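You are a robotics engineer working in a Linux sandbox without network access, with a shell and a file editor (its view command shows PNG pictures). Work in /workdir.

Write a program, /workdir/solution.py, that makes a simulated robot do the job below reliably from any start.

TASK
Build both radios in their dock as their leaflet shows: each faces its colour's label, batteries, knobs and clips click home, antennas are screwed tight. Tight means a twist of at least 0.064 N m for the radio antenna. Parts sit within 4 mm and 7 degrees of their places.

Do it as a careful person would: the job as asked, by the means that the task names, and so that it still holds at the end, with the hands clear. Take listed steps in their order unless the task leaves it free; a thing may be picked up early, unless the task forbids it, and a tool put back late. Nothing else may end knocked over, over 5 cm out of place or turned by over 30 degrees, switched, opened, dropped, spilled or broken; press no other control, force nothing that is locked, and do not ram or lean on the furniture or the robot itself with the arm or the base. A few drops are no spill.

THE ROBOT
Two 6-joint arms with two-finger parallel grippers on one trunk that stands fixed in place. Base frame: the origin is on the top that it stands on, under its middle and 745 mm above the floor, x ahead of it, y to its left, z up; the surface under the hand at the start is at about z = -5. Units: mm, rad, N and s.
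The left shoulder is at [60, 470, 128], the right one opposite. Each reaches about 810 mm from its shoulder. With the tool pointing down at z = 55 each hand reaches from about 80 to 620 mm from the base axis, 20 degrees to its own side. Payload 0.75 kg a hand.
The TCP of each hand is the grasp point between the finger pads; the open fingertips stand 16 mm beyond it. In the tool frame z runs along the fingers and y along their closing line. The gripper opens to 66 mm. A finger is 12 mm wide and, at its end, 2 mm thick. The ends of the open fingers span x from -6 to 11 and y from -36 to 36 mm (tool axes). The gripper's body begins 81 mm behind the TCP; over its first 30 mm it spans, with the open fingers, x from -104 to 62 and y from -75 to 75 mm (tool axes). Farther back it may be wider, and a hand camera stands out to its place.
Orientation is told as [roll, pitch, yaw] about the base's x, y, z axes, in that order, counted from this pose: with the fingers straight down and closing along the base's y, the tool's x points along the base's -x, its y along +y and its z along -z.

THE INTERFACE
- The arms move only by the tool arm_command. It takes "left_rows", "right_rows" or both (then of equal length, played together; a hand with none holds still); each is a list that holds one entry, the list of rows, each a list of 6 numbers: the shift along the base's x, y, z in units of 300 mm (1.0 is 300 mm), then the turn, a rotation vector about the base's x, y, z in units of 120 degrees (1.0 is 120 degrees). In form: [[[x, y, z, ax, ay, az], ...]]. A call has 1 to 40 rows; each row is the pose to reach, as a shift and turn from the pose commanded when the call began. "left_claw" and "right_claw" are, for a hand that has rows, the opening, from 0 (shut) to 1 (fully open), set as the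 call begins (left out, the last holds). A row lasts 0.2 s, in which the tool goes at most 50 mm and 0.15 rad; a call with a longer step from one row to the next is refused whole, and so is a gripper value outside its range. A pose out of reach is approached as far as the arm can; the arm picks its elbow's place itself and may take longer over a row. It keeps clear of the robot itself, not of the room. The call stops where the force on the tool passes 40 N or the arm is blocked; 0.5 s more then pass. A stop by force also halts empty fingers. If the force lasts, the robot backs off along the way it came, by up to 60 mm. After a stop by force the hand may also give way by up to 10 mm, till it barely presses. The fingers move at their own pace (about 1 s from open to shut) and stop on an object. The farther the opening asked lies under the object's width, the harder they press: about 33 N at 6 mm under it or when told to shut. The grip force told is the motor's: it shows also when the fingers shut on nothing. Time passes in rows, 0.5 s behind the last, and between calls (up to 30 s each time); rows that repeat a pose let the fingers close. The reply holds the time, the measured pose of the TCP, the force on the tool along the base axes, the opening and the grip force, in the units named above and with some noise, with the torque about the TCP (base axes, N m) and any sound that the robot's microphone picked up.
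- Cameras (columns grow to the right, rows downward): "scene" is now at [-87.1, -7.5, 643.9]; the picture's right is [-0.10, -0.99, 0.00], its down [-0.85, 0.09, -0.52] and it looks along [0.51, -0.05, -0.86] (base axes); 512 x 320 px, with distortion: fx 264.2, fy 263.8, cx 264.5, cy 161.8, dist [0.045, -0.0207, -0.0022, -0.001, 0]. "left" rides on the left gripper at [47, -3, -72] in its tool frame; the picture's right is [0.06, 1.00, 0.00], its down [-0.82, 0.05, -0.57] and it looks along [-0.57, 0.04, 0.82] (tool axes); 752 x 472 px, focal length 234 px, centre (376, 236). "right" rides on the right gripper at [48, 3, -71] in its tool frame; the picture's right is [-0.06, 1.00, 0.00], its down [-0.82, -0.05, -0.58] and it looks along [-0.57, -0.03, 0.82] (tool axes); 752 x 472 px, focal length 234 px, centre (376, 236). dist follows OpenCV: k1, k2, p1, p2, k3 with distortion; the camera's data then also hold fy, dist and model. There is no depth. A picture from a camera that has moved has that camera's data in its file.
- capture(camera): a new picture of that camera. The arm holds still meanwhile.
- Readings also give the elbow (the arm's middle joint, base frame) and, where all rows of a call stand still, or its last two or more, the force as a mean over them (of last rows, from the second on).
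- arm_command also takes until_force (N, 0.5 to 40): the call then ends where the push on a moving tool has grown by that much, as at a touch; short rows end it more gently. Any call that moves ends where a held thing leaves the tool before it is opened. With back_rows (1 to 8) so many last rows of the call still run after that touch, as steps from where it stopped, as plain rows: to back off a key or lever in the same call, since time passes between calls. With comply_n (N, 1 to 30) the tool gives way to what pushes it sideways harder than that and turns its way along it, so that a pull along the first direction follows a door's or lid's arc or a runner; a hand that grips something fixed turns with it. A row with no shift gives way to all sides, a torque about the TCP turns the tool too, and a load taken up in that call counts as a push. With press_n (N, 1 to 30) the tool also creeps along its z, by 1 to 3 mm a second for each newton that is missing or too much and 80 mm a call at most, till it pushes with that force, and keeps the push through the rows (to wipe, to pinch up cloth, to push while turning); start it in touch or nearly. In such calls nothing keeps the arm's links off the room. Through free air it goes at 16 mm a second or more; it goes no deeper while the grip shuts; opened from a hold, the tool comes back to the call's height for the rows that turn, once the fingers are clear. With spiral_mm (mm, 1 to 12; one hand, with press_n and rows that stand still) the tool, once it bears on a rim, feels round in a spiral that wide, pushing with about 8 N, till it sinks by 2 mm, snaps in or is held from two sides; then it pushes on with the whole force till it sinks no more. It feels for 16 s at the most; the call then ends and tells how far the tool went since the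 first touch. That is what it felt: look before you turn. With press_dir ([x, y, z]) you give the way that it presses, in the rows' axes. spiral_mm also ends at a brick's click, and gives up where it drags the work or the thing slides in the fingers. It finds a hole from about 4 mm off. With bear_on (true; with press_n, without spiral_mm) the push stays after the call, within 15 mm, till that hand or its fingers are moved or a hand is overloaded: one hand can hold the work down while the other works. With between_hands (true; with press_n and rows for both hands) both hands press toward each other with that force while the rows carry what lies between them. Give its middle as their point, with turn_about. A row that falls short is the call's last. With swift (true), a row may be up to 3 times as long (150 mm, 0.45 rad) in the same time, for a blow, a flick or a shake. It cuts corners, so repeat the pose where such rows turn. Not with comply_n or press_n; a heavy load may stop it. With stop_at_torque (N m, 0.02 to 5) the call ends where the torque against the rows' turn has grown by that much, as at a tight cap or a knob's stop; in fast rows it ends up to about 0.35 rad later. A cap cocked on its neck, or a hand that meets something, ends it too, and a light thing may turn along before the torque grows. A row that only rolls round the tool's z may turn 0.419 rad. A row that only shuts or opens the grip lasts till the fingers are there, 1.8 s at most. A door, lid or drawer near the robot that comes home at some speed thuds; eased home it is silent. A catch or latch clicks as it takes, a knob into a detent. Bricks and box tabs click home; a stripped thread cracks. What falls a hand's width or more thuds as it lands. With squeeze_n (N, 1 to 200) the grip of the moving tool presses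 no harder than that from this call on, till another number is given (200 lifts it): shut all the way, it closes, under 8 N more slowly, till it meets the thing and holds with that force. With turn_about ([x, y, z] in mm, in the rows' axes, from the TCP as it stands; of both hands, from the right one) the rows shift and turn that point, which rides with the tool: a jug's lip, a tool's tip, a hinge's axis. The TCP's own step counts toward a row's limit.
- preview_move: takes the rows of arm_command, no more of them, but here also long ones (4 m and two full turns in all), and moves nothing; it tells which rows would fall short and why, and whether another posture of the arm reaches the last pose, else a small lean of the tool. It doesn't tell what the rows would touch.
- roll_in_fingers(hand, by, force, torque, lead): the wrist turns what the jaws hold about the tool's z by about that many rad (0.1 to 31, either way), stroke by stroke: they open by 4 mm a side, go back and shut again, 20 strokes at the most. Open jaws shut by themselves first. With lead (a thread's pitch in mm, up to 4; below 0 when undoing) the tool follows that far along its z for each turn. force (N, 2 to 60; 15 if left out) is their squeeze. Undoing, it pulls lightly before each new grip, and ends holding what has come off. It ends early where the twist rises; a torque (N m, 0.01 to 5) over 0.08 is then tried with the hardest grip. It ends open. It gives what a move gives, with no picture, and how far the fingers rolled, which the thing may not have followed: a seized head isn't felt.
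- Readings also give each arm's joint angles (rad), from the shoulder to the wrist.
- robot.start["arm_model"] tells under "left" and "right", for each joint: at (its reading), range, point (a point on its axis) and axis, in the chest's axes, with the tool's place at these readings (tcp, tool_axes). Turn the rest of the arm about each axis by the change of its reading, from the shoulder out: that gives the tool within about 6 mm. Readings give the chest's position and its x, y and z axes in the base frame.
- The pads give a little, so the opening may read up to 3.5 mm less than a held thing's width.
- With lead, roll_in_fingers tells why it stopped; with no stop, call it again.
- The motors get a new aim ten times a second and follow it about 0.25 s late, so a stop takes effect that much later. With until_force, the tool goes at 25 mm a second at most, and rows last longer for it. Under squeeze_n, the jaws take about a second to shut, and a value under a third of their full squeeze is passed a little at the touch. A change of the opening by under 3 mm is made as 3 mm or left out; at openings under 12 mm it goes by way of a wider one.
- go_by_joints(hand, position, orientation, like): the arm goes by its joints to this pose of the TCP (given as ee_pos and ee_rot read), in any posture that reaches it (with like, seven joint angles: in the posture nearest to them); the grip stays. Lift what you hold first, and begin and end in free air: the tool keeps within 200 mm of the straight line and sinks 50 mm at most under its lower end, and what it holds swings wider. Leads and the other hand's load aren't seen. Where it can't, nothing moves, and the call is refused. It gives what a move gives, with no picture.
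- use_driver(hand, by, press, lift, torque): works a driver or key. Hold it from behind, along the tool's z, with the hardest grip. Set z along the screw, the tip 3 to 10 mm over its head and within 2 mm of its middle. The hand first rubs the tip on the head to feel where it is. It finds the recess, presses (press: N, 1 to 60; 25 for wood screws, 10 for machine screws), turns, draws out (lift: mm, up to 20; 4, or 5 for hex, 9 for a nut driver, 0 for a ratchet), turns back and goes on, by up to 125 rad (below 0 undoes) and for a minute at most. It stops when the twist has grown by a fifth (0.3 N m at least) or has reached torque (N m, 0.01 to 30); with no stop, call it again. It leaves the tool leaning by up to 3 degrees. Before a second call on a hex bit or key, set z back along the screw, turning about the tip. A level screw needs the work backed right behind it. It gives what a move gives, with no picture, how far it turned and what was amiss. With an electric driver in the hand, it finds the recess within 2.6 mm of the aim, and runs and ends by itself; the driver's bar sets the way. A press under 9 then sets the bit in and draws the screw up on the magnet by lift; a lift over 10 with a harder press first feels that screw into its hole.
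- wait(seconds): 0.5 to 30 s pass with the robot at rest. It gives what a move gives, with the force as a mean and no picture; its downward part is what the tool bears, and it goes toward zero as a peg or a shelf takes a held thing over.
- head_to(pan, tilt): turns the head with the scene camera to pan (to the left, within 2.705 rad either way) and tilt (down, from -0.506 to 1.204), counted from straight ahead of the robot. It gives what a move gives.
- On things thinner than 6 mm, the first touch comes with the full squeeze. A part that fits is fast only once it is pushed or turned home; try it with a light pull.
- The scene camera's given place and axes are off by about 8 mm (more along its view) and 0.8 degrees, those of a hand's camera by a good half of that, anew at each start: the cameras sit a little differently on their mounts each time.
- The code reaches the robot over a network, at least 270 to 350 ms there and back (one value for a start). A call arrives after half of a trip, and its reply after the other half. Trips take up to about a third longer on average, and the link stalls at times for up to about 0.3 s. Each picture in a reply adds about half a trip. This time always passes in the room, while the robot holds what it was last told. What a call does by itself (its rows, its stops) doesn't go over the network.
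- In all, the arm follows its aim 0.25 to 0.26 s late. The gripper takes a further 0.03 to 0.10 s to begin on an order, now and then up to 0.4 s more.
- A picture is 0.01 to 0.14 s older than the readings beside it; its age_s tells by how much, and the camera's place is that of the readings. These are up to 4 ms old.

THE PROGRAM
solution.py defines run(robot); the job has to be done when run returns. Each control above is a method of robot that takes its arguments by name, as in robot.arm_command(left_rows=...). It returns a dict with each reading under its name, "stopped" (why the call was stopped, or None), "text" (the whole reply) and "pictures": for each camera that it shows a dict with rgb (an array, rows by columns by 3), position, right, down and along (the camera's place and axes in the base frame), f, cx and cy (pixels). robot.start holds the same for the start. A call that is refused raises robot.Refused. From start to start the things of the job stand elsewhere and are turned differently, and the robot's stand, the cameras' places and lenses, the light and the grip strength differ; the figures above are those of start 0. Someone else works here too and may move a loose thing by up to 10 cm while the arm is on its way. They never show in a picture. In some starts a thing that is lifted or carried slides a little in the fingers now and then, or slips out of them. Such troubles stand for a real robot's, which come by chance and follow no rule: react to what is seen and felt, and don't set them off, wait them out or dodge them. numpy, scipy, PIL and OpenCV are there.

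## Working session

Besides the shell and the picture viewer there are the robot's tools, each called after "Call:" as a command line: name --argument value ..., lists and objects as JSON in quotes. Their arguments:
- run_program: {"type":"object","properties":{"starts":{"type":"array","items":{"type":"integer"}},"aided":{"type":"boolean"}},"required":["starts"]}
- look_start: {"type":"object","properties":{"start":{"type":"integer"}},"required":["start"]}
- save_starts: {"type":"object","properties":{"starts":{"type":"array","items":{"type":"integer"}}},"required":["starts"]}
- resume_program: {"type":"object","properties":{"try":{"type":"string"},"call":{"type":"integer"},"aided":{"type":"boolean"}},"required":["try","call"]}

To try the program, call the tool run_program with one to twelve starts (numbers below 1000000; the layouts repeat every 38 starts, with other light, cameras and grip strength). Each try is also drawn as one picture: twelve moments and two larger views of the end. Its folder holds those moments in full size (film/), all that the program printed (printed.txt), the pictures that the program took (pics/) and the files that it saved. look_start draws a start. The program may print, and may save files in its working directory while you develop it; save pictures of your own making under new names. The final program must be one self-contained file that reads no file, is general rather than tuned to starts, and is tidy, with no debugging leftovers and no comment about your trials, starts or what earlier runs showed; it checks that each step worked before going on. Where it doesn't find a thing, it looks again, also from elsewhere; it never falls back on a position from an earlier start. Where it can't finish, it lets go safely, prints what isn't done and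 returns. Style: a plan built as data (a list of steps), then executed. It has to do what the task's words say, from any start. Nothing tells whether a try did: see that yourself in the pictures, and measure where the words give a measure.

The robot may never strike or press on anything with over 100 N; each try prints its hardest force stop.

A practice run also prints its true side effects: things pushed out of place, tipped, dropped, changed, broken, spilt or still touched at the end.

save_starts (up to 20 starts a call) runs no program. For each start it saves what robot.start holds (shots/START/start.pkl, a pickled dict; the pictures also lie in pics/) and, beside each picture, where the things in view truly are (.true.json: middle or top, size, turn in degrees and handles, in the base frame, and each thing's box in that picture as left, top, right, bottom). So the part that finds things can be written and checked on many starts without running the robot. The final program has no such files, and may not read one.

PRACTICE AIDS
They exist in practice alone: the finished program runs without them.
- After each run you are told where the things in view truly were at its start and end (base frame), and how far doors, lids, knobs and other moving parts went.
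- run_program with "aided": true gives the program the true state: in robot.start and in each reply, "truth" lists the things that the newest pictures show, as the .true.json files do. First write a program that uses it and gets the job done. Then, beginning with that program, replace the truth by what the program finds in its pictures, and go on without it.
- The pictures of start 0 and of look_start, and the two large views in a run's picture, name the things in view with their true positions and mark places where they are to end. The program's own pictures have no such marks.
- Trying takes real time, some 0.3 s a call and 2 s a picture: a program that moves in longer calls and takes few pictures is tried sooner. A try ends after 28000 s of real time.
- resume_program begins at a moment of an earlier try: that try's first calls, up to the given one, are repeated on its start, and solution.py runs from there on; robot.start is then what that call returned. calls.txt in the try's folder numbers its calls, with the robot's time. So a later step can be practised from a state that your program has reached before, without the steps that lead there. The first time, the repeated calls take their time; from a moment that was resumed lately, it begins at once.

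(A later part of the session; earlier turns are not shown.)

```bash
cd /workdir && cat src/f_finding.py
```

```text
# ---------------------------------------------------------------- finding things in pictures

def best_first(guesses):
    """Sorts guesses, each of which begins with its score."""
    return sorted(guesses, key=lambda guess: -guess[0])


def ink_masks(view):
    """Which pixels show each ink, judged against the colour of the bright ground."""
    red, green, blue = np.moveaxis(cv2.GaussianBlur(view.rgb, (0, 0), .6) / view.white, 2, 0)
    yellowish = (green > .62 * red) & (green < 1.05 * red)
    masks = {YELLOW: yellowish & (np.minimum(red, green * 1.15) - blue > .1 + .25 * red),
             BLUE: (blue - red > .09 + .3 * blue) & (blue > 1.12 * green),
             RED: (red - np.maximum(green, blue) > .07 + .3 * red) & (green - blue < .17 * red)}
    masks[DARK] = (np.maximum(np.maximum(red, green), blue) < .5) & ~(masks[YELLOW] | masks[BLUE] | masks[RED])
    return masks


def evidence(view, ink, known):
    """A picture that is 1 where the ink shows apart from the known things, 0 where it can't be told, else below 0."""
    masks = ink_masks(view)
    shown = masks[ink] & (view.blind == 0)
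    unknown = view.blind | view.cover([thing for thing in known if thing.shape not in (BOARD.shape, LEAFLET)], 2)
    if ink == DARK:
        unknown |= view.cover([thing for thing in known if thing.shape is LEAFLET], 2) & shown
        unknown |= view.cover([thing for thing in known if thing.shape in (TRUNK, ARM_BASE)], 7)
        shown &= unknown == 0
    elif ink != RED:
        unknown |= masks[DARK] & (cv2.dilate(shown.astype(np.uint8), np.ones((25, 25), np.uint8)) > 0)
    holes, _ = ndimage.label(~shown & (unknown == 0))
    small = np.bincount(holes.ravel()) < 2500
    unknown |= small[holes]
    shown |= small[holes] & ndimage.binary_fill_holes(shown)
    away = cv2.distanceTransform(((unknown == 0) & ~shown).astype(np.uint8), cv2.DIST_L2, 3)
    return shown - np.minimum(away, 6) / 3


def ground_under(points):
    """The height of the dock's pockets, its top, the board or the table under these points."""
    x, y = np.abs(points[..., 0]), points[..., 1]
    levels = [(np.abs(x - 50) < 31) & (np.abs(y) < 23), (x < 98) & (np.abs(y) < 53), (x < 380) & (np.abs(y - 10) < 120)]
    return np.select(levels, [POCKET_Z, DOCK_TOP, 0], TABLE_Z)


def resting(shape, turns, spots):
    """The poses in which the shape, so turned, rests with its middle over these spots."""
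    frames = pose((spots - turns @ shape.middle) * (1, 1, 0), turns)
    points = carry(frames, shape.points)
    return pose(Z * (ground_under(points) - points[..., 2]).max(-1, keepdims=True)) @ frames


def lattice(low, high, spacing):
    return np.stack(np.meshgrid(*[np.arange(a, b, spacing, np.float32) for a, b in zip(low, high)], indexing="ij"), -1)


def agreement(clues, points):
    """How well the views agree (1 at best) that these points lie in the ink; a clue is a view and its evidence."""
    votes = np.zeros((2,) + points.shape[:-1], np.float32)
    for view, image in clues:
        vote = sample(image, view.project(points), True, 0)
        weight = np.minimum(1, (330 / length(points - view.eye)) ** 3)
        votes += weight * vote, weight * (vote != 0)
    return votes[0] / (votes[1] + .5)


def inked_patches(clues, area):
    """Groups of points of the ground, 3 mm apart, above which the ink shows; the largest first."""
    points = lattice(*area, 3)
    points[..., 2] = ground_under(points)
    filled = np.max([agreement(clues, points + Z * height) for height in (7, 16, 32)], 0) > .3
    labels, _ = ndimage.label(ndimage.binary_dilation(filled))
    sizes = np.bincount(labels[filled])
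    return [points[filled & (labels == k)] for k in np.argsort(-sizes)[:14] if sizes[k] > 6]


def turns_of(kind, spacing):
    """Turns by which a part may lie, with headings so many degrees apart, and how unlikely each is."""
    if kind.round:
        tilts = [(X * 0, 0), (X * 90, 0), (X * 60, .1)] + ([] if kind in KNOBS else [(X * 105, .1), (X * 30, .1)])
    else:
        tilts = [(X * tilt, 0) for tilt in {*kind.rests, 0, 90, 180}] + [(Y * 90, 0), (Y * -90, 0)]
        tilts += [(axis * tilt, .1) for axis in (X, Y) for tilt in (-140, -110, -70, -45, -20, 20, 40, 60, 110, 140)]
    for tilt, penalty in tilts:
        circle = 1 if kind.round and tilt[0] == 0 else 180 if kind in KNOBS and tilt[0] == 90 else 360
        for heading in range(0, circle, spacing):
            yield rot(Z * heading * DEG) @ rot(tilt * DEG), penalty


def laid_flat(part):
    """Parts like this one that lie along it on the ground, in each of their rests and either way round."""
    heading = np.arctan2(part.pose[0, 2], -part.pose[1, 2])
    turns = [rot(Z * (heading + half)) @ rot(X * tilt * DEG) for tilt in part.kind.rests for half in (0, np.pi)]
    return [Part(part.kind, resting(part.shape, turn, part.middle), part.views) for turn in turns]


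def rough_poses(kind, patch, clues, count):
    """Poses of a part's middle, resting on the patch, in which the part lies best within its ink."""
    shape, found = kind.shape, []
    low, high = patch.min(0) - shape.radius * np.array([1.6, 1.6, .1]), patch.max(0) + 1.8 * shape.radius
    spacing = max(shape.radius / 20, np.prod(high - low) ** (1 / 3) / 60)
    volume = np.pad(agreement(clues, lattice(low, high, spacing)), 1, constant_values=-2)
    points = .95 * (DICE.permutation(shape.points)[:80] - shape.middle)
    for turn, penalty in turns_of(kind, 15):
        spots = DICE.choice(patch, 50)
        for scatter in (.3, .12, .04):
            spots = spots + DICE.normal(size=(50, 3)) * (1, 1, 0) * scatter * shape.radius
            placed = spots[:, None] + points @ turn.T
            placed[..., 2] += (ground_under(placed) - placed[..., 2]).max(1, keepdims=True) + 1
            cells = np.clip(((placed - low) / spacing + 1.5).astype(int), 0, np.array(volume.shape) - 1)
            merits = volume[cells[..., 0], cells[..., 1], cells[..., 2]].mean(1)
            spots = spots[merits.argmax()]
            if merits.max() < -.6:
                break
        found.append((merits.max() - penalty, turn, spots))
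    found, chosen = best_first(found), []
    for merit, turn, spot in found:
        frame = resting(shape, turn, spot) @ pose(shape.middle)
        if merit < max(-.1, found[0][0] - .6) or len(chosen) == count:
            break
        if all(length(change(frame, other)[3:]) > 32 * DEG for other in chosen):
            chosen.append(frame)
    return chosen


def sharpened(kind, middle, views, things):
    """Shifts a rough pose of a part's middle to where its outline shows best. Returns how well, and the part."""
    part = Part(kind, middle @ pose(-kind.shape.middle), views)
    marks = []
    for view in views:
        points, out, inks, weight = view.outline(part, things)
        if len(points) > 5:
            chosen = DICE.choice(len(points), 50, p=weight / weight.sum())
            marks.append((view, carry(inv(middle), points[chosen]), out[chosen], inks[chosen], weight.sum()))

    def merit(frames, blur):
        total = sum(size * view.contrast(view.project(carry(frames, points)), out, inks, blur).mean(-1)
                    for view, points, out, inks, size in marks)
        return total / sum(mark[-1] for mark in marks)

    if not marks:
        return 0, part
    if kind in KNOBS:
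        grid = pose(lattice((-12, -12, 0), (13, 13, 1), 1.5).reshape(-1, 3)) @ middle
        middle = hunt(grid[merit(grid, 1.5).argmax()], doubt(1, (3, 3, 7)), merit, (1, 1), 100)
    else:
        middle = hunt(middle, doubt(kind.shape.radius * np.array([.1, .1, .07]), 7), merit, (6, 6, 4, 4, 2, 2), 160)
    part.pose = middle @ pose(-kind.shape.middle)
    return merit(middle, 1), part


def clearness(part, views, things):
    """The contrast along the part's outline, summed over the views, and how much outline there is."""
    total = np.zeros(2)
    for view in views:
        points, out, inks, weight = view.outline(part, things)
        if len(points):
            weight = weight * view.trust(points, inks)
            total += weight @ view.contrast(view.project(points), out, inks, 1.5), weight.sum()
    return total


def off_grey(knob, views):
    """By how much the colour of a knob's upper side is not a middling grey."""
    ring = knob.middle + Z * (7 + 4 * knob.pose[2, 2] ** 2) + 5 * CIRCLE
    colours = [np.median(sample(view.rgb, view.project(ring)), 0) / view.white
               for view in views if view.shows(ring).any()]
    colour = np.median(colours or [X], 0)
    return max(abs(colour.mean() - .73) - .2, 0) + max(np.ptp(colour) / colour.mean() - .12, 0)


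def hole_on_top(knob):
    """Whether the views show the knob's dark hole at the end that is taken for its top; negative if at the other."""
    vote = 0.0
    for view, (s, height) in itertools.product(knob.views, ((-1, 0), (1, knob.shape.high[2]))):
        inner, outer = (carry(knob.pose, CIRCLE * radius + Z * height) for radius in (1.5, 5.6))
        ray = view.eye - inner.mean(0)
        facing = s * unit(ray) @ knob.pose[:3, 2]
        if facing > .25 and view.shows(outer).all():
            core, rim = (np.median(sample(view.rgb, view.project(points)).max(1)) + 5.0 for points in (inner, outer))
            vote += s * np.clip(.82 - core / rim, -.18, .18) * (facing * 300 / length(ray)) ** 2
    return vote


def peaks(values, width, count):
    """The indices of the highest local maxima, highest first."""
    places = np.argwhere(values == ndimage.maximum_filter(values, width))
    return places[np.argsort(-values[tuple(places.T)])[:count]]


def find_dock(view):
    """The pose of the robot's base in the dock's frame, from a view whose pose is in the base frame; or None."""
    in_base, light = view.pose, view.rgb.mean(2)
    darker = cv2.GaussianBlur(light, (0, 0), view.f / 10) - cv2.GaussianBlur(light, (0, 0), view.f / 16)
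    spots = [spot for spot in view.on_level(peaks(darker, 31, 12)[:, ::-1], 30) if spot[0] > 100 and length(spot) < 600]
    best = 0, in_base
    for heading, spot in itertools.product(sorted(range(-180, 180, 15), key=abs), spots[:3]):
        view.pose = inv(pose(spot * (1, 1, 0), rot(Z * (heading - 90) * DEG))) @ in_base
        lever = np.eye(6)
        lever[:3, 3:] = np.cross(view.eye, np.eye(3))
        share = locate_camera(view, lever @ doubt((14, 10, 10), (1, 1, 6)) @ lever.T)
        best = best_first([best, (share, view.pose)])[0]
        if share > .8:
            break
    share, view.pose = best
    turn = rot(Z * change(in_base, view.pose)[5])
    return pose(view.eye - turn @ in_base[:3, 3], turn) if share > .6 else None


def place_base(base, views):
    """Moves an arm's base to where the views show the edges of its plate."""
    level = pose(base.pose[:3, 3], rot(Z * rotvec(base.pose[:3, :3])))
    plate = Thing(Shape(box((0, 107), (-107, 107), (min(TABLE_Z - level[2, 3], -129), -128), DARK, 0, 4)))

    def pull(frame, reach):
        plate.pose = frame
        return sum(view.pull(view.outline(plate), frame[:3, 3], reach) for view in views)

    base.pose = settle(level, pull, (24, 18, 14, 10, 7, 5, 3, 2), doubt((9, 9, 1), (.01, .01, .6)))


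def leaflet_lines(columns):
    """The level and the upright lines that frame a leaflet's pictures: points on them and on either side."""
    foot, up = SHEET[:2].mean(0), unit(SHEET[3] - SHEET[0])
    level = [foot + x * X + v * up for v in (9, 97, 185, 270) for x in range(-180, 181, 15)]
    upright = [foot + x * X + v * up for x in np.linspace(-201, 201, columns + 1) for v in range(15, 270, 12)]
    return [np.array([points + by * across for by in (0, -5, 5)]) for points, across in ((level, up), (upright, X))]


def place_leaflet(leaflet, views):
    """Moves a leaflet to where the views show the thin lines of its grid."""
    views = sorted(views, key=lambda view: -view.shows(carry(leaflet.pose, LEAFLET.points)).sum())[:10]
    lights = [np.where(view.blind, np.nan, view.tone).astype(np.float32) for view in views]

    def search(start, lines, count, *ranges):
        x, y, turn = np.array(list(itertools.product(*ranges))).T[..., None]
        frames, merits = start @ pose(x * X + y * Y, rot(turn * DEG * Z)), 0
        points, sizes = carry(frames, lines.reshape(-1, 3)), [len(steps) for steps in ranges]
        for view, light in zip(views, lights):
            tones = sample(light, view.project(points), True, np.nan).reshape(len(frames), 3, -1)
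            depth = tones[:, 1:].min(1) - tones[:, 0] - np.abs(tones[:, 1] - tones[:, 2]) / 2
            merits += np.nansum(np.clip(depth, -.01, .04) + .004, 1)  # clutter scores about as much as no sight
        return [(merits[k], frames[k]) for k in np.ravel_multi_index(peaks(merits.reshape(sizes), 7, count).T, sizes)]

    found = []
    for _, rough in search(leaflet.pose, leaflet_lines(1)[0], 4, (0,), range(-40, 121, 2), np.arange(-15, 15, .7)):
        for columns in (3, 4, 5):
            lines = np.hstack(leaflet_lines(columns))
            for _, frame in search(rough, lines, 2, range(-80, 81, 2), (-3, 0, 3), (0,)):
                found += search(frame, lines, 1, range(-3, 4), range(-4, 5), np.arange(-1, 1.1, .25))
    _, leaflet.pose = best_first(found)[0]


def faint_spots(views, known, area):
    """Places on the ground where the views, laid over each other, show something of a knob's size."""
    points = lattice(*area, 1.5)[:, :, 0]
    points[..., 2] = ground_under(points) + 8
    total = np.zeros((2,) + points.shape[:2], np.float32)
    for view in views:
        pixels = view.project(points)
        hidden = view.blind | view.cover([BOARD_RIM] + [thing for thing in known if thing is not BOARD], 2)
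        hidden |= view.cover([thing for thing in known if thing.shape in (TRUNK, ARM_BASE)], 7)
        free, tone = 1 - sample(hidden, pixels, False, 1).astype(np.float32), sample(view.tone, pixels)
        fine, coarse = (cv2.GaussianBlur(tone * free, (0, 0), blur) / (cv2.GaussianBlur(free, (0, 0), blur) + 1e-6)
                        for blur in (.8, 2))
        weight = free * np.minimum(3, (280 / length(points - view.eye)) ** 4)
        total += weight * np.tanh(25 * (fine - coarse)), weight
    unrest = cv2.blur(np.abs(total[0]) / (total[1] + .7), (13, 13))
    return [points[i, j] for i, j in peaks(cv2.GaussianBlur(unrest, (0, 0), 2), 17, int(np.sqrt(unrest.size) / 30) + 1)]
```

```bash
cd /workdir && cat src/i_skills.py src/j_job.py
```

```text
# ---------------------------------------------------------------- handling parts

THREAD, TIGHT = 6 * np.pi, .09  # the turn of an antenna till it seats, and the twist to reach, in N m
PLAY_IN_DOCK = doubt((1, 1, .1), (.8, .6, 1.2))


def approach(bench, part, move):
    """Looks at a loose part from close by and brings the tool to it."""
    arm, part.pose = move.arm, move.start
    bench.reach(arm, backed(part.pose @ move.grip.pose, STAND_OFF), move.grip.opening)
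    bench.confirm(part, bench.look(arm))
    tool = part.pose @ move.grip.pose
    near = arm.eased(backed(tool, 20))
    with bench.trying(tool):
        arm.slide(near)
        arm.trim(near, PINCH, 1.2, 3)
        arm.slide(tool, 7)
        arm.trim(tool, PINCH, 1.2)
        if length(carry(arm.tool, PINCH) - carry(tool, PINCH)) > 5:
            raise Setback("the fingers did not get to the " + part.kind.name)


def holds(arm, move):
    return -4.5 < arm.gap - move.grip.width < 2


def check_hold(arm, move):
    if not holds(arm, move):
        raise Setback("the part is not in the fingers")


def take(bench, part, move):
    arm, grip = move.arm, move.grip
    approach(bench, part, move)
    arm.grip(0, squeeze_n=200)
    off = change(pose(PINCH), inv(arm.tool) @ part.pose @ grip.pose @ pose(PINCH)) * (1, 0, 1, .5, 1, 0)
    bench.views = []
    arm.load, arm.grasp = part, grip.pose @ pose(PINCH) @ inv(moved(pose(PINCH), off))
    trace("  gripped", arm.gap, off * [1, 1, 1, 57, 57, 57])  # DEBUG
    with bench.trying(arm.tool):
        check_hold(arm, move)
    arm.slide(lifted(arm.tool, 15), 8)
    clear = arm.eased(lifted(arm.tool, LIFT - 15))
    if hand_room(clear[None], hand_balls(arm.gap, part.shape, arm.grasp)[-1:], bench.leaflets)[0] > 0:
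        arm.slide(clear)
    check_hold(arm, move)


def see_load(bench, arm, host=None, least_share=.35):
    """Measures how the load sits in the fingers and where its host stands.

    Returns the frame that turns a true pose of the tool into the pose that its readings then give.
    """
    view, part = bench.look(arm), arm.load
    tool = view.pose @ inv(arm.model.mount())
    down, spread, fits = unit(-tool[2, :3] * (1, 0, 1)), doubt((.6, .3, .6), (1, 4, 1)), []
    spread[:3, :3] += 9 * np.outer(down, down)
    for turned, slid in itertools.product((0, -6, 6, -14, 14), (0, 3, 6, 9, 12, 16, -4)):
        part.pose = tool @ pose(PINCH + down * slid, rot(Y * turned * DEG)) @ pose(-PINCH) @ inv(arm.grasp)
        share = bench.refit(part, [view], tool @ pose(PINCH), spread, 8)
        off = change(tool @ pose(PINCH), part.pose @ arm.grasp @ pose(PINCH))
        fits.append((share - .006 * length(off[:3]) - (length(off[3:]) / (25 * DEG)) ** 2, share, part.pose))
        if share > .92 or (len(fits) > 6 and max(fit[1] for fit in fits) > .8):
            break
    _, share, part.pose = best_first(fits)[0]
    debug_view(bench, view, part, share, change(pose(PINCH), inv(tool) @ part.pose @ arm.grasp @ pose(PINCH)))  # DEBUG
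    if share < least_share:
        raise Setback("the %s has turned in the fingers" % part.kind.name)
    arm.grasp = inv(part.pose) @ tool
    if host:
        share = bench.refit(host, [view], host.pose, PLAY_IN_DOCK)
        debug_view(bench, view, host, share)  # DEBUG
    return arm.tool @ inv(tool)


def hover(bench, arm, frame, height):
    bench.reach(arm, lifted(frame, height) @ pose(Y * 8 * (arm.load.kind in (BATTERIES, CLIPS))) @ arm.grasp)


def let_go(arm, gap, push=0):
    """Opens the fingers, while the hand bears down with no more than the push, and draws them off."""
    arm.follow([arm.joints] * 2, push=push)
    if arm.load:
        arm.load.pose, arm.load.views = arm.tool @ inv(arm.grasp), []
    arm.load, tool = None, arm.tool
    arm.grip(gap)
    near, far = arm.eased(backed(tool, 20)), arm.eased(backed(tool, STAND_OFF))
    arm.follow(arm.paced([*arm.line(near), *arm.line(far, near)], 12))


def park(bench, part, move):
    """Puts the part down where it can be taken in a better way."""
    arm, hung = move.arm, any(np.allclose(move.end, hook) for hook in HOOKS)
    hover(bench, arm, move.end, 35)
    tool = see_load(bench, arm, least_share=.75 if hung else .35) @ move.end @ arm.grasp
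    arm.slide(lifted(tool, 10), 8)
    arm.trim(lifted(tool, 10), PINCH, 1.2, 3)
    for push in (2, 4, 6):
        if arm.tool[2, 3] > tool[2, 3] + 1.2:
            arm.slide(tool, 4, push=push)
    trace("  parked", change(tool, arm.tool) * [1, 1, 1, 57, 57, 57], arm.force)  # DEBUG
    let_go(arm, move.grip.opening)
    part.pose = move.end


def shove(bench, part, move):
    """Pushes the part along the ground with the shut fingers."""
    arm, way = move.arm, move.end @ inv(move.start)
    approach(bench, part, move)
    arm.slide(way @ part.pose @ move.grip.pose, 6, push=0)
    trace("  shoved", way[:3, 3], change(part.pose @ move.grip.pose, arm.tool)[:3], arm.force, arm.gap)  # DEBUG
    part.pose, part.views, bench.views = way @ part.pose, [], []
    let_go(arm, 0)


def free_hand(bench, part, move):
    """After a setback: puts down a part that is still held, and draws the fingers off."""
    arm = move.arm
    if arm.load:
        with suppress(Setback):
            check_hold(arm, move)
            arm.slide(arm.eased(lifted(arm.tool, 30)), 8)
            park(bench, part, move._replace(end=way_out(bench, part, move)))
            part.doubtful = True
    if arm.load:
        part.pose = arm.tool @ inv(arm.grasp)
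        bench.forget(part)
        if arm.gap > 3:
            way = lifted(arm.tool, -np.arange(0, 400, 2)[:, None])
            room = hand_room(way, hand_balls(arm.gap, part.shape, arm.grasp), bench.things())
            arm.slide(way[np.argmax(room < 1)], push=0)
    if arm.load or hand_room(arm.tool[None], hand_balls(arm.gap), bench.things())[0] < 10:
        let_go(arm, max(move.grip.opening, arm.gap + 6))


def sinks(arm, move, tool, enough):
    """Lowers the tool from this pose by degrees; returns whether it sank far enough before it met something."""
    for depth in np.arange(7, enough + 8, 2.5):
        arm.slide(lifted(tool, -depth), 4, push=0)
        check_hold(arm, move)
        sunk = tool[2, 3] - arm.tool[2, 3]
        trace("  entered", carry(arm.tool, PINCH) - carry(tool, PINCH), arm.force)  # DEBUG
        if sunk > enough or arm.snaps or depth - sunk > 5.5:
            break
    return sunk > enough or arm.snaps > 0


def feel_post(arm, home, step):
    """The height of the tool at which its load, held a little aside, stands on top of the post."""
    beside = lifted(pose(-5 * X) @ home, step.mouth)
    arm.slide(lifted(beside, 6), 8)
    arm.trim(lifted(beside, 5), inv(arm.grasp)[:3, 3], 1.2, 3)
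    arm.slide(lifted(beside, -7), 4, push=2)
    trace("  post at", carry(arm.tool, PINCH) - carry(home, PINCH))  # DEBUG
    height = arm.tool[2, 3]
    arm.slide(lifted(beside, 6), 8)
    return height


def insert(bench, part, move, step):
    """Lowers the part into its seat, feeling around for the mouth. Returns the tool's pose for the part at home."""
    arm, host = move.arm, bench.radios.get(step.side)
    arm.snaps, arm.pops, turn = 0, 0, inv(bench.seat(step)) @ move.end
    hover(bench, arm, move.end, step.mouth + (25 if host else 40))
    home = see_load(bench, arm, host) @ bench.seat(step) @ turn @ arm.grasp
    rim = feel_post(arm, home, step) if part.kind is ANTENNAS else np.inf
    for attempt in range(18):
        aside = pose(rot(Z * 2.4 * attempt) @ X * .65 * max(attempt - 1, 0) ** .5 + Y * step.back)
        arm.slide(aside @ lifted(home, step.mouth + 6), 8)
        if attempt % 3 == 0:
            home = see_load(bench, arm, host) @ bench.seat(step) @ turn @ arm.grasp
        arm.trim(aside @ lifted(home, step.mouth + 5), PINCH if part.kind is CLIPS else inv(arm.grasp)[:3, 3], .9, 3)
        if sinks(arm, move, aside @ lifted(home, step.mouth), np.clip(step.mouth / 3, 3, 5.5)):
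            arm.slide(pose(-Y * step.back) @ home, 7, push=3)
            trace("  lowered", change(home, arm.tool) * [1, 1, 1, 57, 57, 57], arm.force, float(rim - arm.tool[2, 3]))  # DEBUG
            if arm.tool[2, 3] < rim - 2.7:
                return pose(-Y * step.back) @ home
    raise Setback("the %s does not go into its place" % part.kind.name)


def set_down(bench, move, step, home):
    arm = move.arm
    for force in (6, 12):
        if arm.tool[2, 3] > home[2, 3] + 2.5:
            arm.slide(home, 4, push=force)
    if arm.tool[2, 3] > home[2, 3] + 9:
        raise Setback("the %s sticks on the dock's rim" % step.kind.name)
    let_go(arm, move.grip.opening)


def clicks(arm, tool, bias, count=1):
    """Presses down at this pose, harder and harder and against any drift, till so many clicks are heard."""
    aside = bias
    for force in (12, 20, 28, 30, 32, 34):
        if arm.clicks < count:
            arm.follow([arm.model.joints(pose(aside) @ tool)] * 4, push=force)
            aside = np.clip(aside + (carry(tool, PINCH) - carry(arm.tool, PINCH)) * (1, 1, 0), -7, 7)
            trace("  pressed", force, arm.clicks, change(tool, arm.tool) * [1, 1, 1, 57, 57, 57], arm.force)  # DEBUG
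    return arm.clicks >= count


def press_on_top(bench, arm, step):
    """Presses a part that is in its seat with the shut fingertips."""
    view, host = bench.look(arm), bench.radios[step.side]
    bench.refit(host, [view], host.pose, PLAY_IN_DOCK)
    seat = arm.model.camera(arm.joints) @ inv(view.pose) @ bench.seat(step)
    top = carry(seat, step.kind.shape.high * Z + 3 * step.back * Y)
    tools = arm.eased(pose(top, DOWN) @ SPINS @ pose((-PAD_X, 0, -TIP_Z)))
    tool = tools[access_costs(bench, arm, lifted(tools, 4), 0, 0, arm.load).argmin()]
    bench.reach(arm, lifted(tool, 35), 0)
    arm.trim(lifted(tool, 18), PINCH)
    arm.slide(tool, 4, push=3)
    clicks(arm, tool, -3 * step.back * Y, arm.clicks + 1)
    let_go(arm, 0)
    arm.grip(OPEN)


def click_home(bench, move, step, home):
    """Presses the part in and lets it go; a knob or clip that has not clicked has to be seen in its seat first."""
    arm = move.arm
    clicks(arm, home, -2 * step.back * Y)
    if not arm.snaps and step.kind is not BATTERIES:
        see_load(bench, arm, bench.radios[step.side])
        trace("  unclicked", arm.load.middle - carry(bench.seat(step), arm.load.shape.middle))  # DEBUG
        if length(arm.load.middle - carry(bench.seat(step), arm.load.shape.middle)) > 4.5:
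            raise Setback("the %s missed its seat" % step.kind.name)
    let_go(arm, move.grip.opening, 5)


def screw_tight(bench, move, step, home):
    """Turns the antenna in, stroke by stroke; the light grip slips before the thread can come to harm."""
    arm, neck, rolled = move.arm, bench.seat(step) @ pose(Z * 49), 0
    arm.follow([arm.joints] * 2, push=0)
    arm.load.pose, arm.load = bench.seat(step), None
    span = 2.75 if arm.joints[4] < 1.75 else 2.05
    while rolled < 2 * THREAD:
        arm.grip(28)
        arm.roll(-span - arm.joints[5], .35)
        upright = pose(neck[:3, 3], rot(swing(arm.tool[:3, 2], -neck[:3, 2])) @ arm.tool[:3, :3]) @ pose(-X * PAD_X / 3)
        view = bench.look(arm)
        arm.trim(arm.model.camera(arm.joints) @ inv(view.pose) @ upright, Z * 12, 1.1)
        arm.grip(0, squeeze_n=24)
        check_hold(arm, move)
        arm.follow([arm.joints] * 2, push=5)  # a loose antenna would follow a rising hand off its post
        stopped = arm.roll(2 * span - .4, .25, stop_at_torque=TIGHT)
        rolled += max(arm.joints[5] + span, 2)
        trace("  stroke", rolled, "twist %.3f" % arm.twist, arm.force, arm.tool[:3, 3] - neck[:3, 3], arm.gap)  # DEBUG
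        if holds(arm, move) and (stopped or arm.twist > TIGHT):
            twists = []
            for angle in (.3, .1, .1):
                arm.roll(angle, .06)
                twists.append(arm.twist * holds(arm, move))
            trace("  twists", np.array(twists) * 100)  # DEBUG
            if np.median(twists) > TIGHT and rolled > .85 * THREAD:
                print("An antenna is tight at %.3f N m." % np.median(twists))
                return let_go(arm, 40, 8)
    raise Setback("the antenna does not come tight")


# ---------------------------------------------------------------- the job

PATIENCE, MOST_MOVES, MOST_SEARCHES = 10, 28, 9  # setbacks, moves and searches of the table in one step
COLOURS = {-1: "yellow", 1: "blue"}
POCKETS = {side: (50 * side, 0, POCKET_Z) for side in SIDES}

# seat: the part's place in its radio, or a body's in the dock; mouth: how far above it the part begins to be guided;
# back: how far toward the radio's back it is held on the way in
Step = namedtuple("Step", "kind side seat mouth back fasten")
PLAN = [Step(YELLOW_BODY, -1, POCKETS[-1], 22, 0, set_down),
        Step(BLUE_BODY, 1, POCKETS[1], 22, 0, set_down),
        *[Step(BATTERIES, side, (0, 10, 26), 59, 1, click_home) for side in SIDES],
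        *[Step(GREY_KNOBS, side, (0, -9, 110), 8, 0, click_home) for side in SIDES],
        *[Step(RED_KNOBS, side, (19.3, -9, 110), 8, 0, click_home) for side in SIDES],
        *[Step(CLIPS, side, (0, 13, 49), 7, .5, click_home) for side in SIDES],
        *[Step(ANTENNAS, side, (-19.3, -9, 110), 9, 0, screw_tight) for side in SIDES]]


def check_clicks(bench, arm, part, step):
    """Presses on the radio's parts, the newest first, while one has not clicked or has popped out again."""
    wanted = step.fasten is click_home
    bench.parts.remove(part)
    try:
        for other in PLAN[PLAN.index(step)::-1]:
            if other.side == step.side and other.fasten is click_home and arm.clicks < wanted:
                press_on_top(bench, arm, other)
    finally:
        bench.parts.append(part)
    if arm.clicks < wanted:
        raise Setback("the %s did not click home" % step.kind.name)


def sits_in_dock(bench, arm, radio, side):
    """Looks whether a radio sits in the pocket on that side."""
    view = bench.look(arm)
    share = bench.refit(radio, [view], radio.pose, PLAY_IN_DOCK)
    debug_view(bench, view, radio, share)  # DEBUG
    off = change(pose(POCKETS[side]), radio.pose)
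    return share > .5 and length(off[:3]) < 4 and length(off[3:]) < 6 * DEG


def build_in(bench, arm, part, step):
    """Counts the part as built in; a body has to be seen in its pocket first."""
    part.pose, radio = bench.seat(step), bench.radios.get(step.side)
    if radio:
        radio.shape = radio.shape.joined(part.shape, step.seat)
        bench.parts.remove(part)
        radio.doubtful = not sits_in_dock(bench, arm, radio, step.side)
        radio.doubtful and trace("  RADIO DOUBTFUL")  # DEBUG
    elif sits_in_dock(bench, arm, part, step.side):
        bench.radios[step.side] = part
    else:
        raise Setback("the %s does not sit in the dock" % part.kind.name)
    bench.needed.remove(step.kind)


def advance(bench, step):
    """Moves the step's part once: into its seat, or to where it is easier to take. Returns whether it is built in."""
    part = bench.get(step)
    move = next_move(bench, part, step)
    trace("==", step.kind.name, step.side, move.arm.name, float(move.cost), "last" if move.purpose == SEAT else move.end[:3, 3], move.end[:3, 2], "lean", [round(np.arccos(-.99999 * (f @ move.grip.pose)[2, 2]) / DEG) for f in (move.start, move.end)], move.grip[1:], ["", "", "SKEW", "SHOVE"][move.purpose])  # DEBUG
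    try:
        if move.purpose == SHOVE:
            shove(bench, part, move)
        elif move.purpose == SEAT:
            take(bench, part, move)
            step.fasten(bench, move, step, insert(bench, part, move, step))
            check_clicks(bench, move.arm, part, step)
            build_in(bench, move.arm, part, step)
        else:
            take(bench, part, move)
            park(bench, part, move)
        part.doubtful, bench.focus = move.purpose in (SHOVE, RESCUE), part.middle
    except Setback as setback:
        trace("!", str(setback))  # DEBUG
        free_hand(bench, part, move)
        raise
    return move.purpose == SEAT


def carry_out(bench, step):
    """Does one step, with new attempts after setbacks."""
    troubles, bench.focus, bench.searches = [], 2000 * step.side * X, 0
    for _ in range(MOST_MOVES):
        try:
            if advance(bench, step):
                return
        except Setback as setback:
            troubles.append(str(setback))
            print("Setback: %s." % setback)
            trace("!!", troubles[-1])  # DEBUG
            if len(troubles) == PATIENCE or bench.searches >= MOST_SEARCHES:
                break
    raise Setback(troubles[-1] if troubles else "the %s could not be turned the right way" % step.kind.name)


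def run(robot):
    bench, to_do = Bench(robot, [step.kind for step in PLAN]), list(PLAN)
    try:
        bench.find_bearings()
        bench.survey()
        while to_do:
            carry_out(bench, to_do[0])
            to_do.pop(0)
        print("Both radios are built.")
    except Setback as setback:
        names = ["%s (%s radio)" % (step.kind.name, COLOURS[step.side]) for step in to_do]
        print("Stopped: %s. Not done: %s." % (setback, ", ".join(names)))
    for side, radio in bench.radios.items():
        if radio.doubtful:
            print("The %s radio was not clearly seen to sit in the dock." % COLOURS[side])
    for arm in bench.arms:
        if arm.model:
            with suppress(Setback):
                bench.withdraw(arm)
```

```bash
cd /workdir && cat dev/t_ub.py; ls; ls -d */056* 2>/dev/null; cat dev/seq.py
```

```text
"rebuilds the survey of an unaided run from its pictures"
from t_mkb import *
def pic(j):
    p=json.load(open(j));p['rgb']=cv2.imread(j[:-4]+'png')[...,::-1];return p
def unaided_bench(run):
    f='/tmp/ub_%s.pkl'%run
    if os.path.exists(f):return load(f)
    s=int(run.split('start')[1]);st=pickle.load(open(f'/workdir/shots/{s}/start.pkl','rb'));r=R2(st);r.last=st;b=Bench(r,[x.kind for x in PLAN])
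    for k,j in sorted((int(x.split('/')[-1].split('_')[0]),x) for x in glob.glob(f'/workdir/runs/{run}/pics/*.json')):
        c=j.split('_')[-1][:-5]
        if k==0:continue
        r.next={'pictures':{c:pic(j)}}
        if c=='scene':b.find_bearings();continue
        a=b.arms[c=='right'];a.joints=joints_for(inv(a.shoulder)@camera_pose(r.next['pictures'][c])@inv(a.mount));a.gap=OPEN;b.look(a);vs=[v for v in b.views if v.arm is a]
        if len(vs)==10:b.see_fingers(a,vs)
        if len(b.views)==20:break
    b.truth=truth(s);b.D=true_dock(b.truth);r.next=None;dump(b,f);return b
def leaf_err(b,l):
    T=[true_pose(t,b.D) for t in b.truth if 'leaf' in t['name']];T=[P for P in T if P[0,3]*l.pose[0,3]>0]
    return (T[0][:2,3].round(),(change(T[0],l.pose)*[1,1,1,1,1,57])[[0,1,5]].round()) if T else None
if __name__=='__main__':
    b=unaided_bench('046_start3427')
    for l in b.leaflets:place_leaflet(l,[b.overview]+b.views);print(leaf_err(b,l))
    l=b.leaflets[0];V=sorted([b.overview]+b.views,key=lambda v:-v.shows(carry(pose((-270,250,-10)),LEAFLET.points)).sum())[:6];ims=[]
    for v in V:
        im=v.rgb[...,::-1].copy()
        for p in v.project(carry(l.pose,np.hstack(leaflet_lines(1))[0])):cv2.circle(im,tuple(np.clip(p,-9,999).astype(int)),1,(0,255,0),-1)
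        ims.append(cv2.resize(im,(500,314),interpolation=cv2.INTER_AREA))
    show(ims,3)
dev
pics
runs
shots
solution.py
src
start0
runs/056_start5736
runs/056_start5737
runs/056_start5738
runs/056_start5739
runs/056_start5740
runs/056_start5741
runs/056_start5742
runs/056_start5743
import sys,glob,cv2,numpy as np
run,a,z=sys.argv[1],float(sys.argv[2]),float(sys.argv[3])
N=int(sys.argv[4]) if len(sys.argv)>4 else 4
P=sorted(glob.glob(f'/workdir/runs/{run}/pics/*.png'),key=lambda x:int(x.split('/')[-1].split('_')[0]))
C=[l.split() for l in open(f'/workdir/runs/{run}/calls.txt') if 'capture' in l]
P=P[len(P)-len(C):];ims=[]
for p,c in zip(P,C):
    if a<=float(c[1])<=z:
        im=cv2.resize(cv2.imread(p),(int(1880/N),int(1180/N)),interpolation=cv2.INTER_AREA);cv2.putText(im,'%s %ss %s'%(c[0],c[1],p.split('/')[-1]),(4,16),0,.55,(0,0,255),2);ims.append(im)
while len(ims)%N:ims.append(0*ims[0])
cv2.imwrite('/workdir/pics/a.png',np.vstack([np.hstack(ims[i:i+N]) for i in range(0,len(ims),N)]));print(len(ims))
```

```bash
cd /workdir && cat runs/056_start5736/printed.txt; ls runs/056_start5736/pics | grep png | tail -80 | tr '\n' ' '; grep -n "capture" runs/056_start5736/calls.txt | tail -5
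```

```text
Setback: the part is not in the fingers.
Setback: no clip was found.
Setback: no clip was found.
Setback: no clip was found.
Stopped: no clip was found. Not done: clip (blue radio), antenna (yellow radio), antenna (blue radio).
816_right.png 818_right.png 820_right.png 822_right.png 824_right.png 827_right.png 831_right.png 833_right.png 835_right.png 837_right.png 839_right.png 841_right.png 843_right.png 845_right.png 847_right.png 851_left.png 853_left.png 855_left.png 857_left.png 859_left.png 861_left.png 864_right.png 866_right.png 868_right.png 870_right.png 872_right.png 874_right.png 878_left.png 880_left.png 883_left.png 886_left.png 888_left.png 890_left.png 892_left.png 894_left.png 896_left.png 898_left.png 901_left.png 903_left.png 905_left.png 907_left.png 910_left.png 912_left.png 915_left.png 917_left.png 920_right.png 922_right.png 924_right.png 926_right.png 929_right.png 931_right.png 934_right.png 936_right.png 938_right.png 941_right.png 943_right.png 945_right.png 949_left.png 951_left.png 953_left.png 955_left.png 957_left.png 960_left.png 962_left.png 964_left.png 968_right.png 970_right.png 972_right.png 974_right.png 976_right.png 978_right.png 980_right.png 982_right.png 985_left.png 987_left.png 989_left.png 991_left.png 993_left.png 995_left.png 997_left.png 1069:1069 3489.6 s capture
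1071:1071 3496.2 s capture
1073:1073 3504.1 s capture
1075:1075 3509.3 s capture
1077:1077 3518.4 s capture
```

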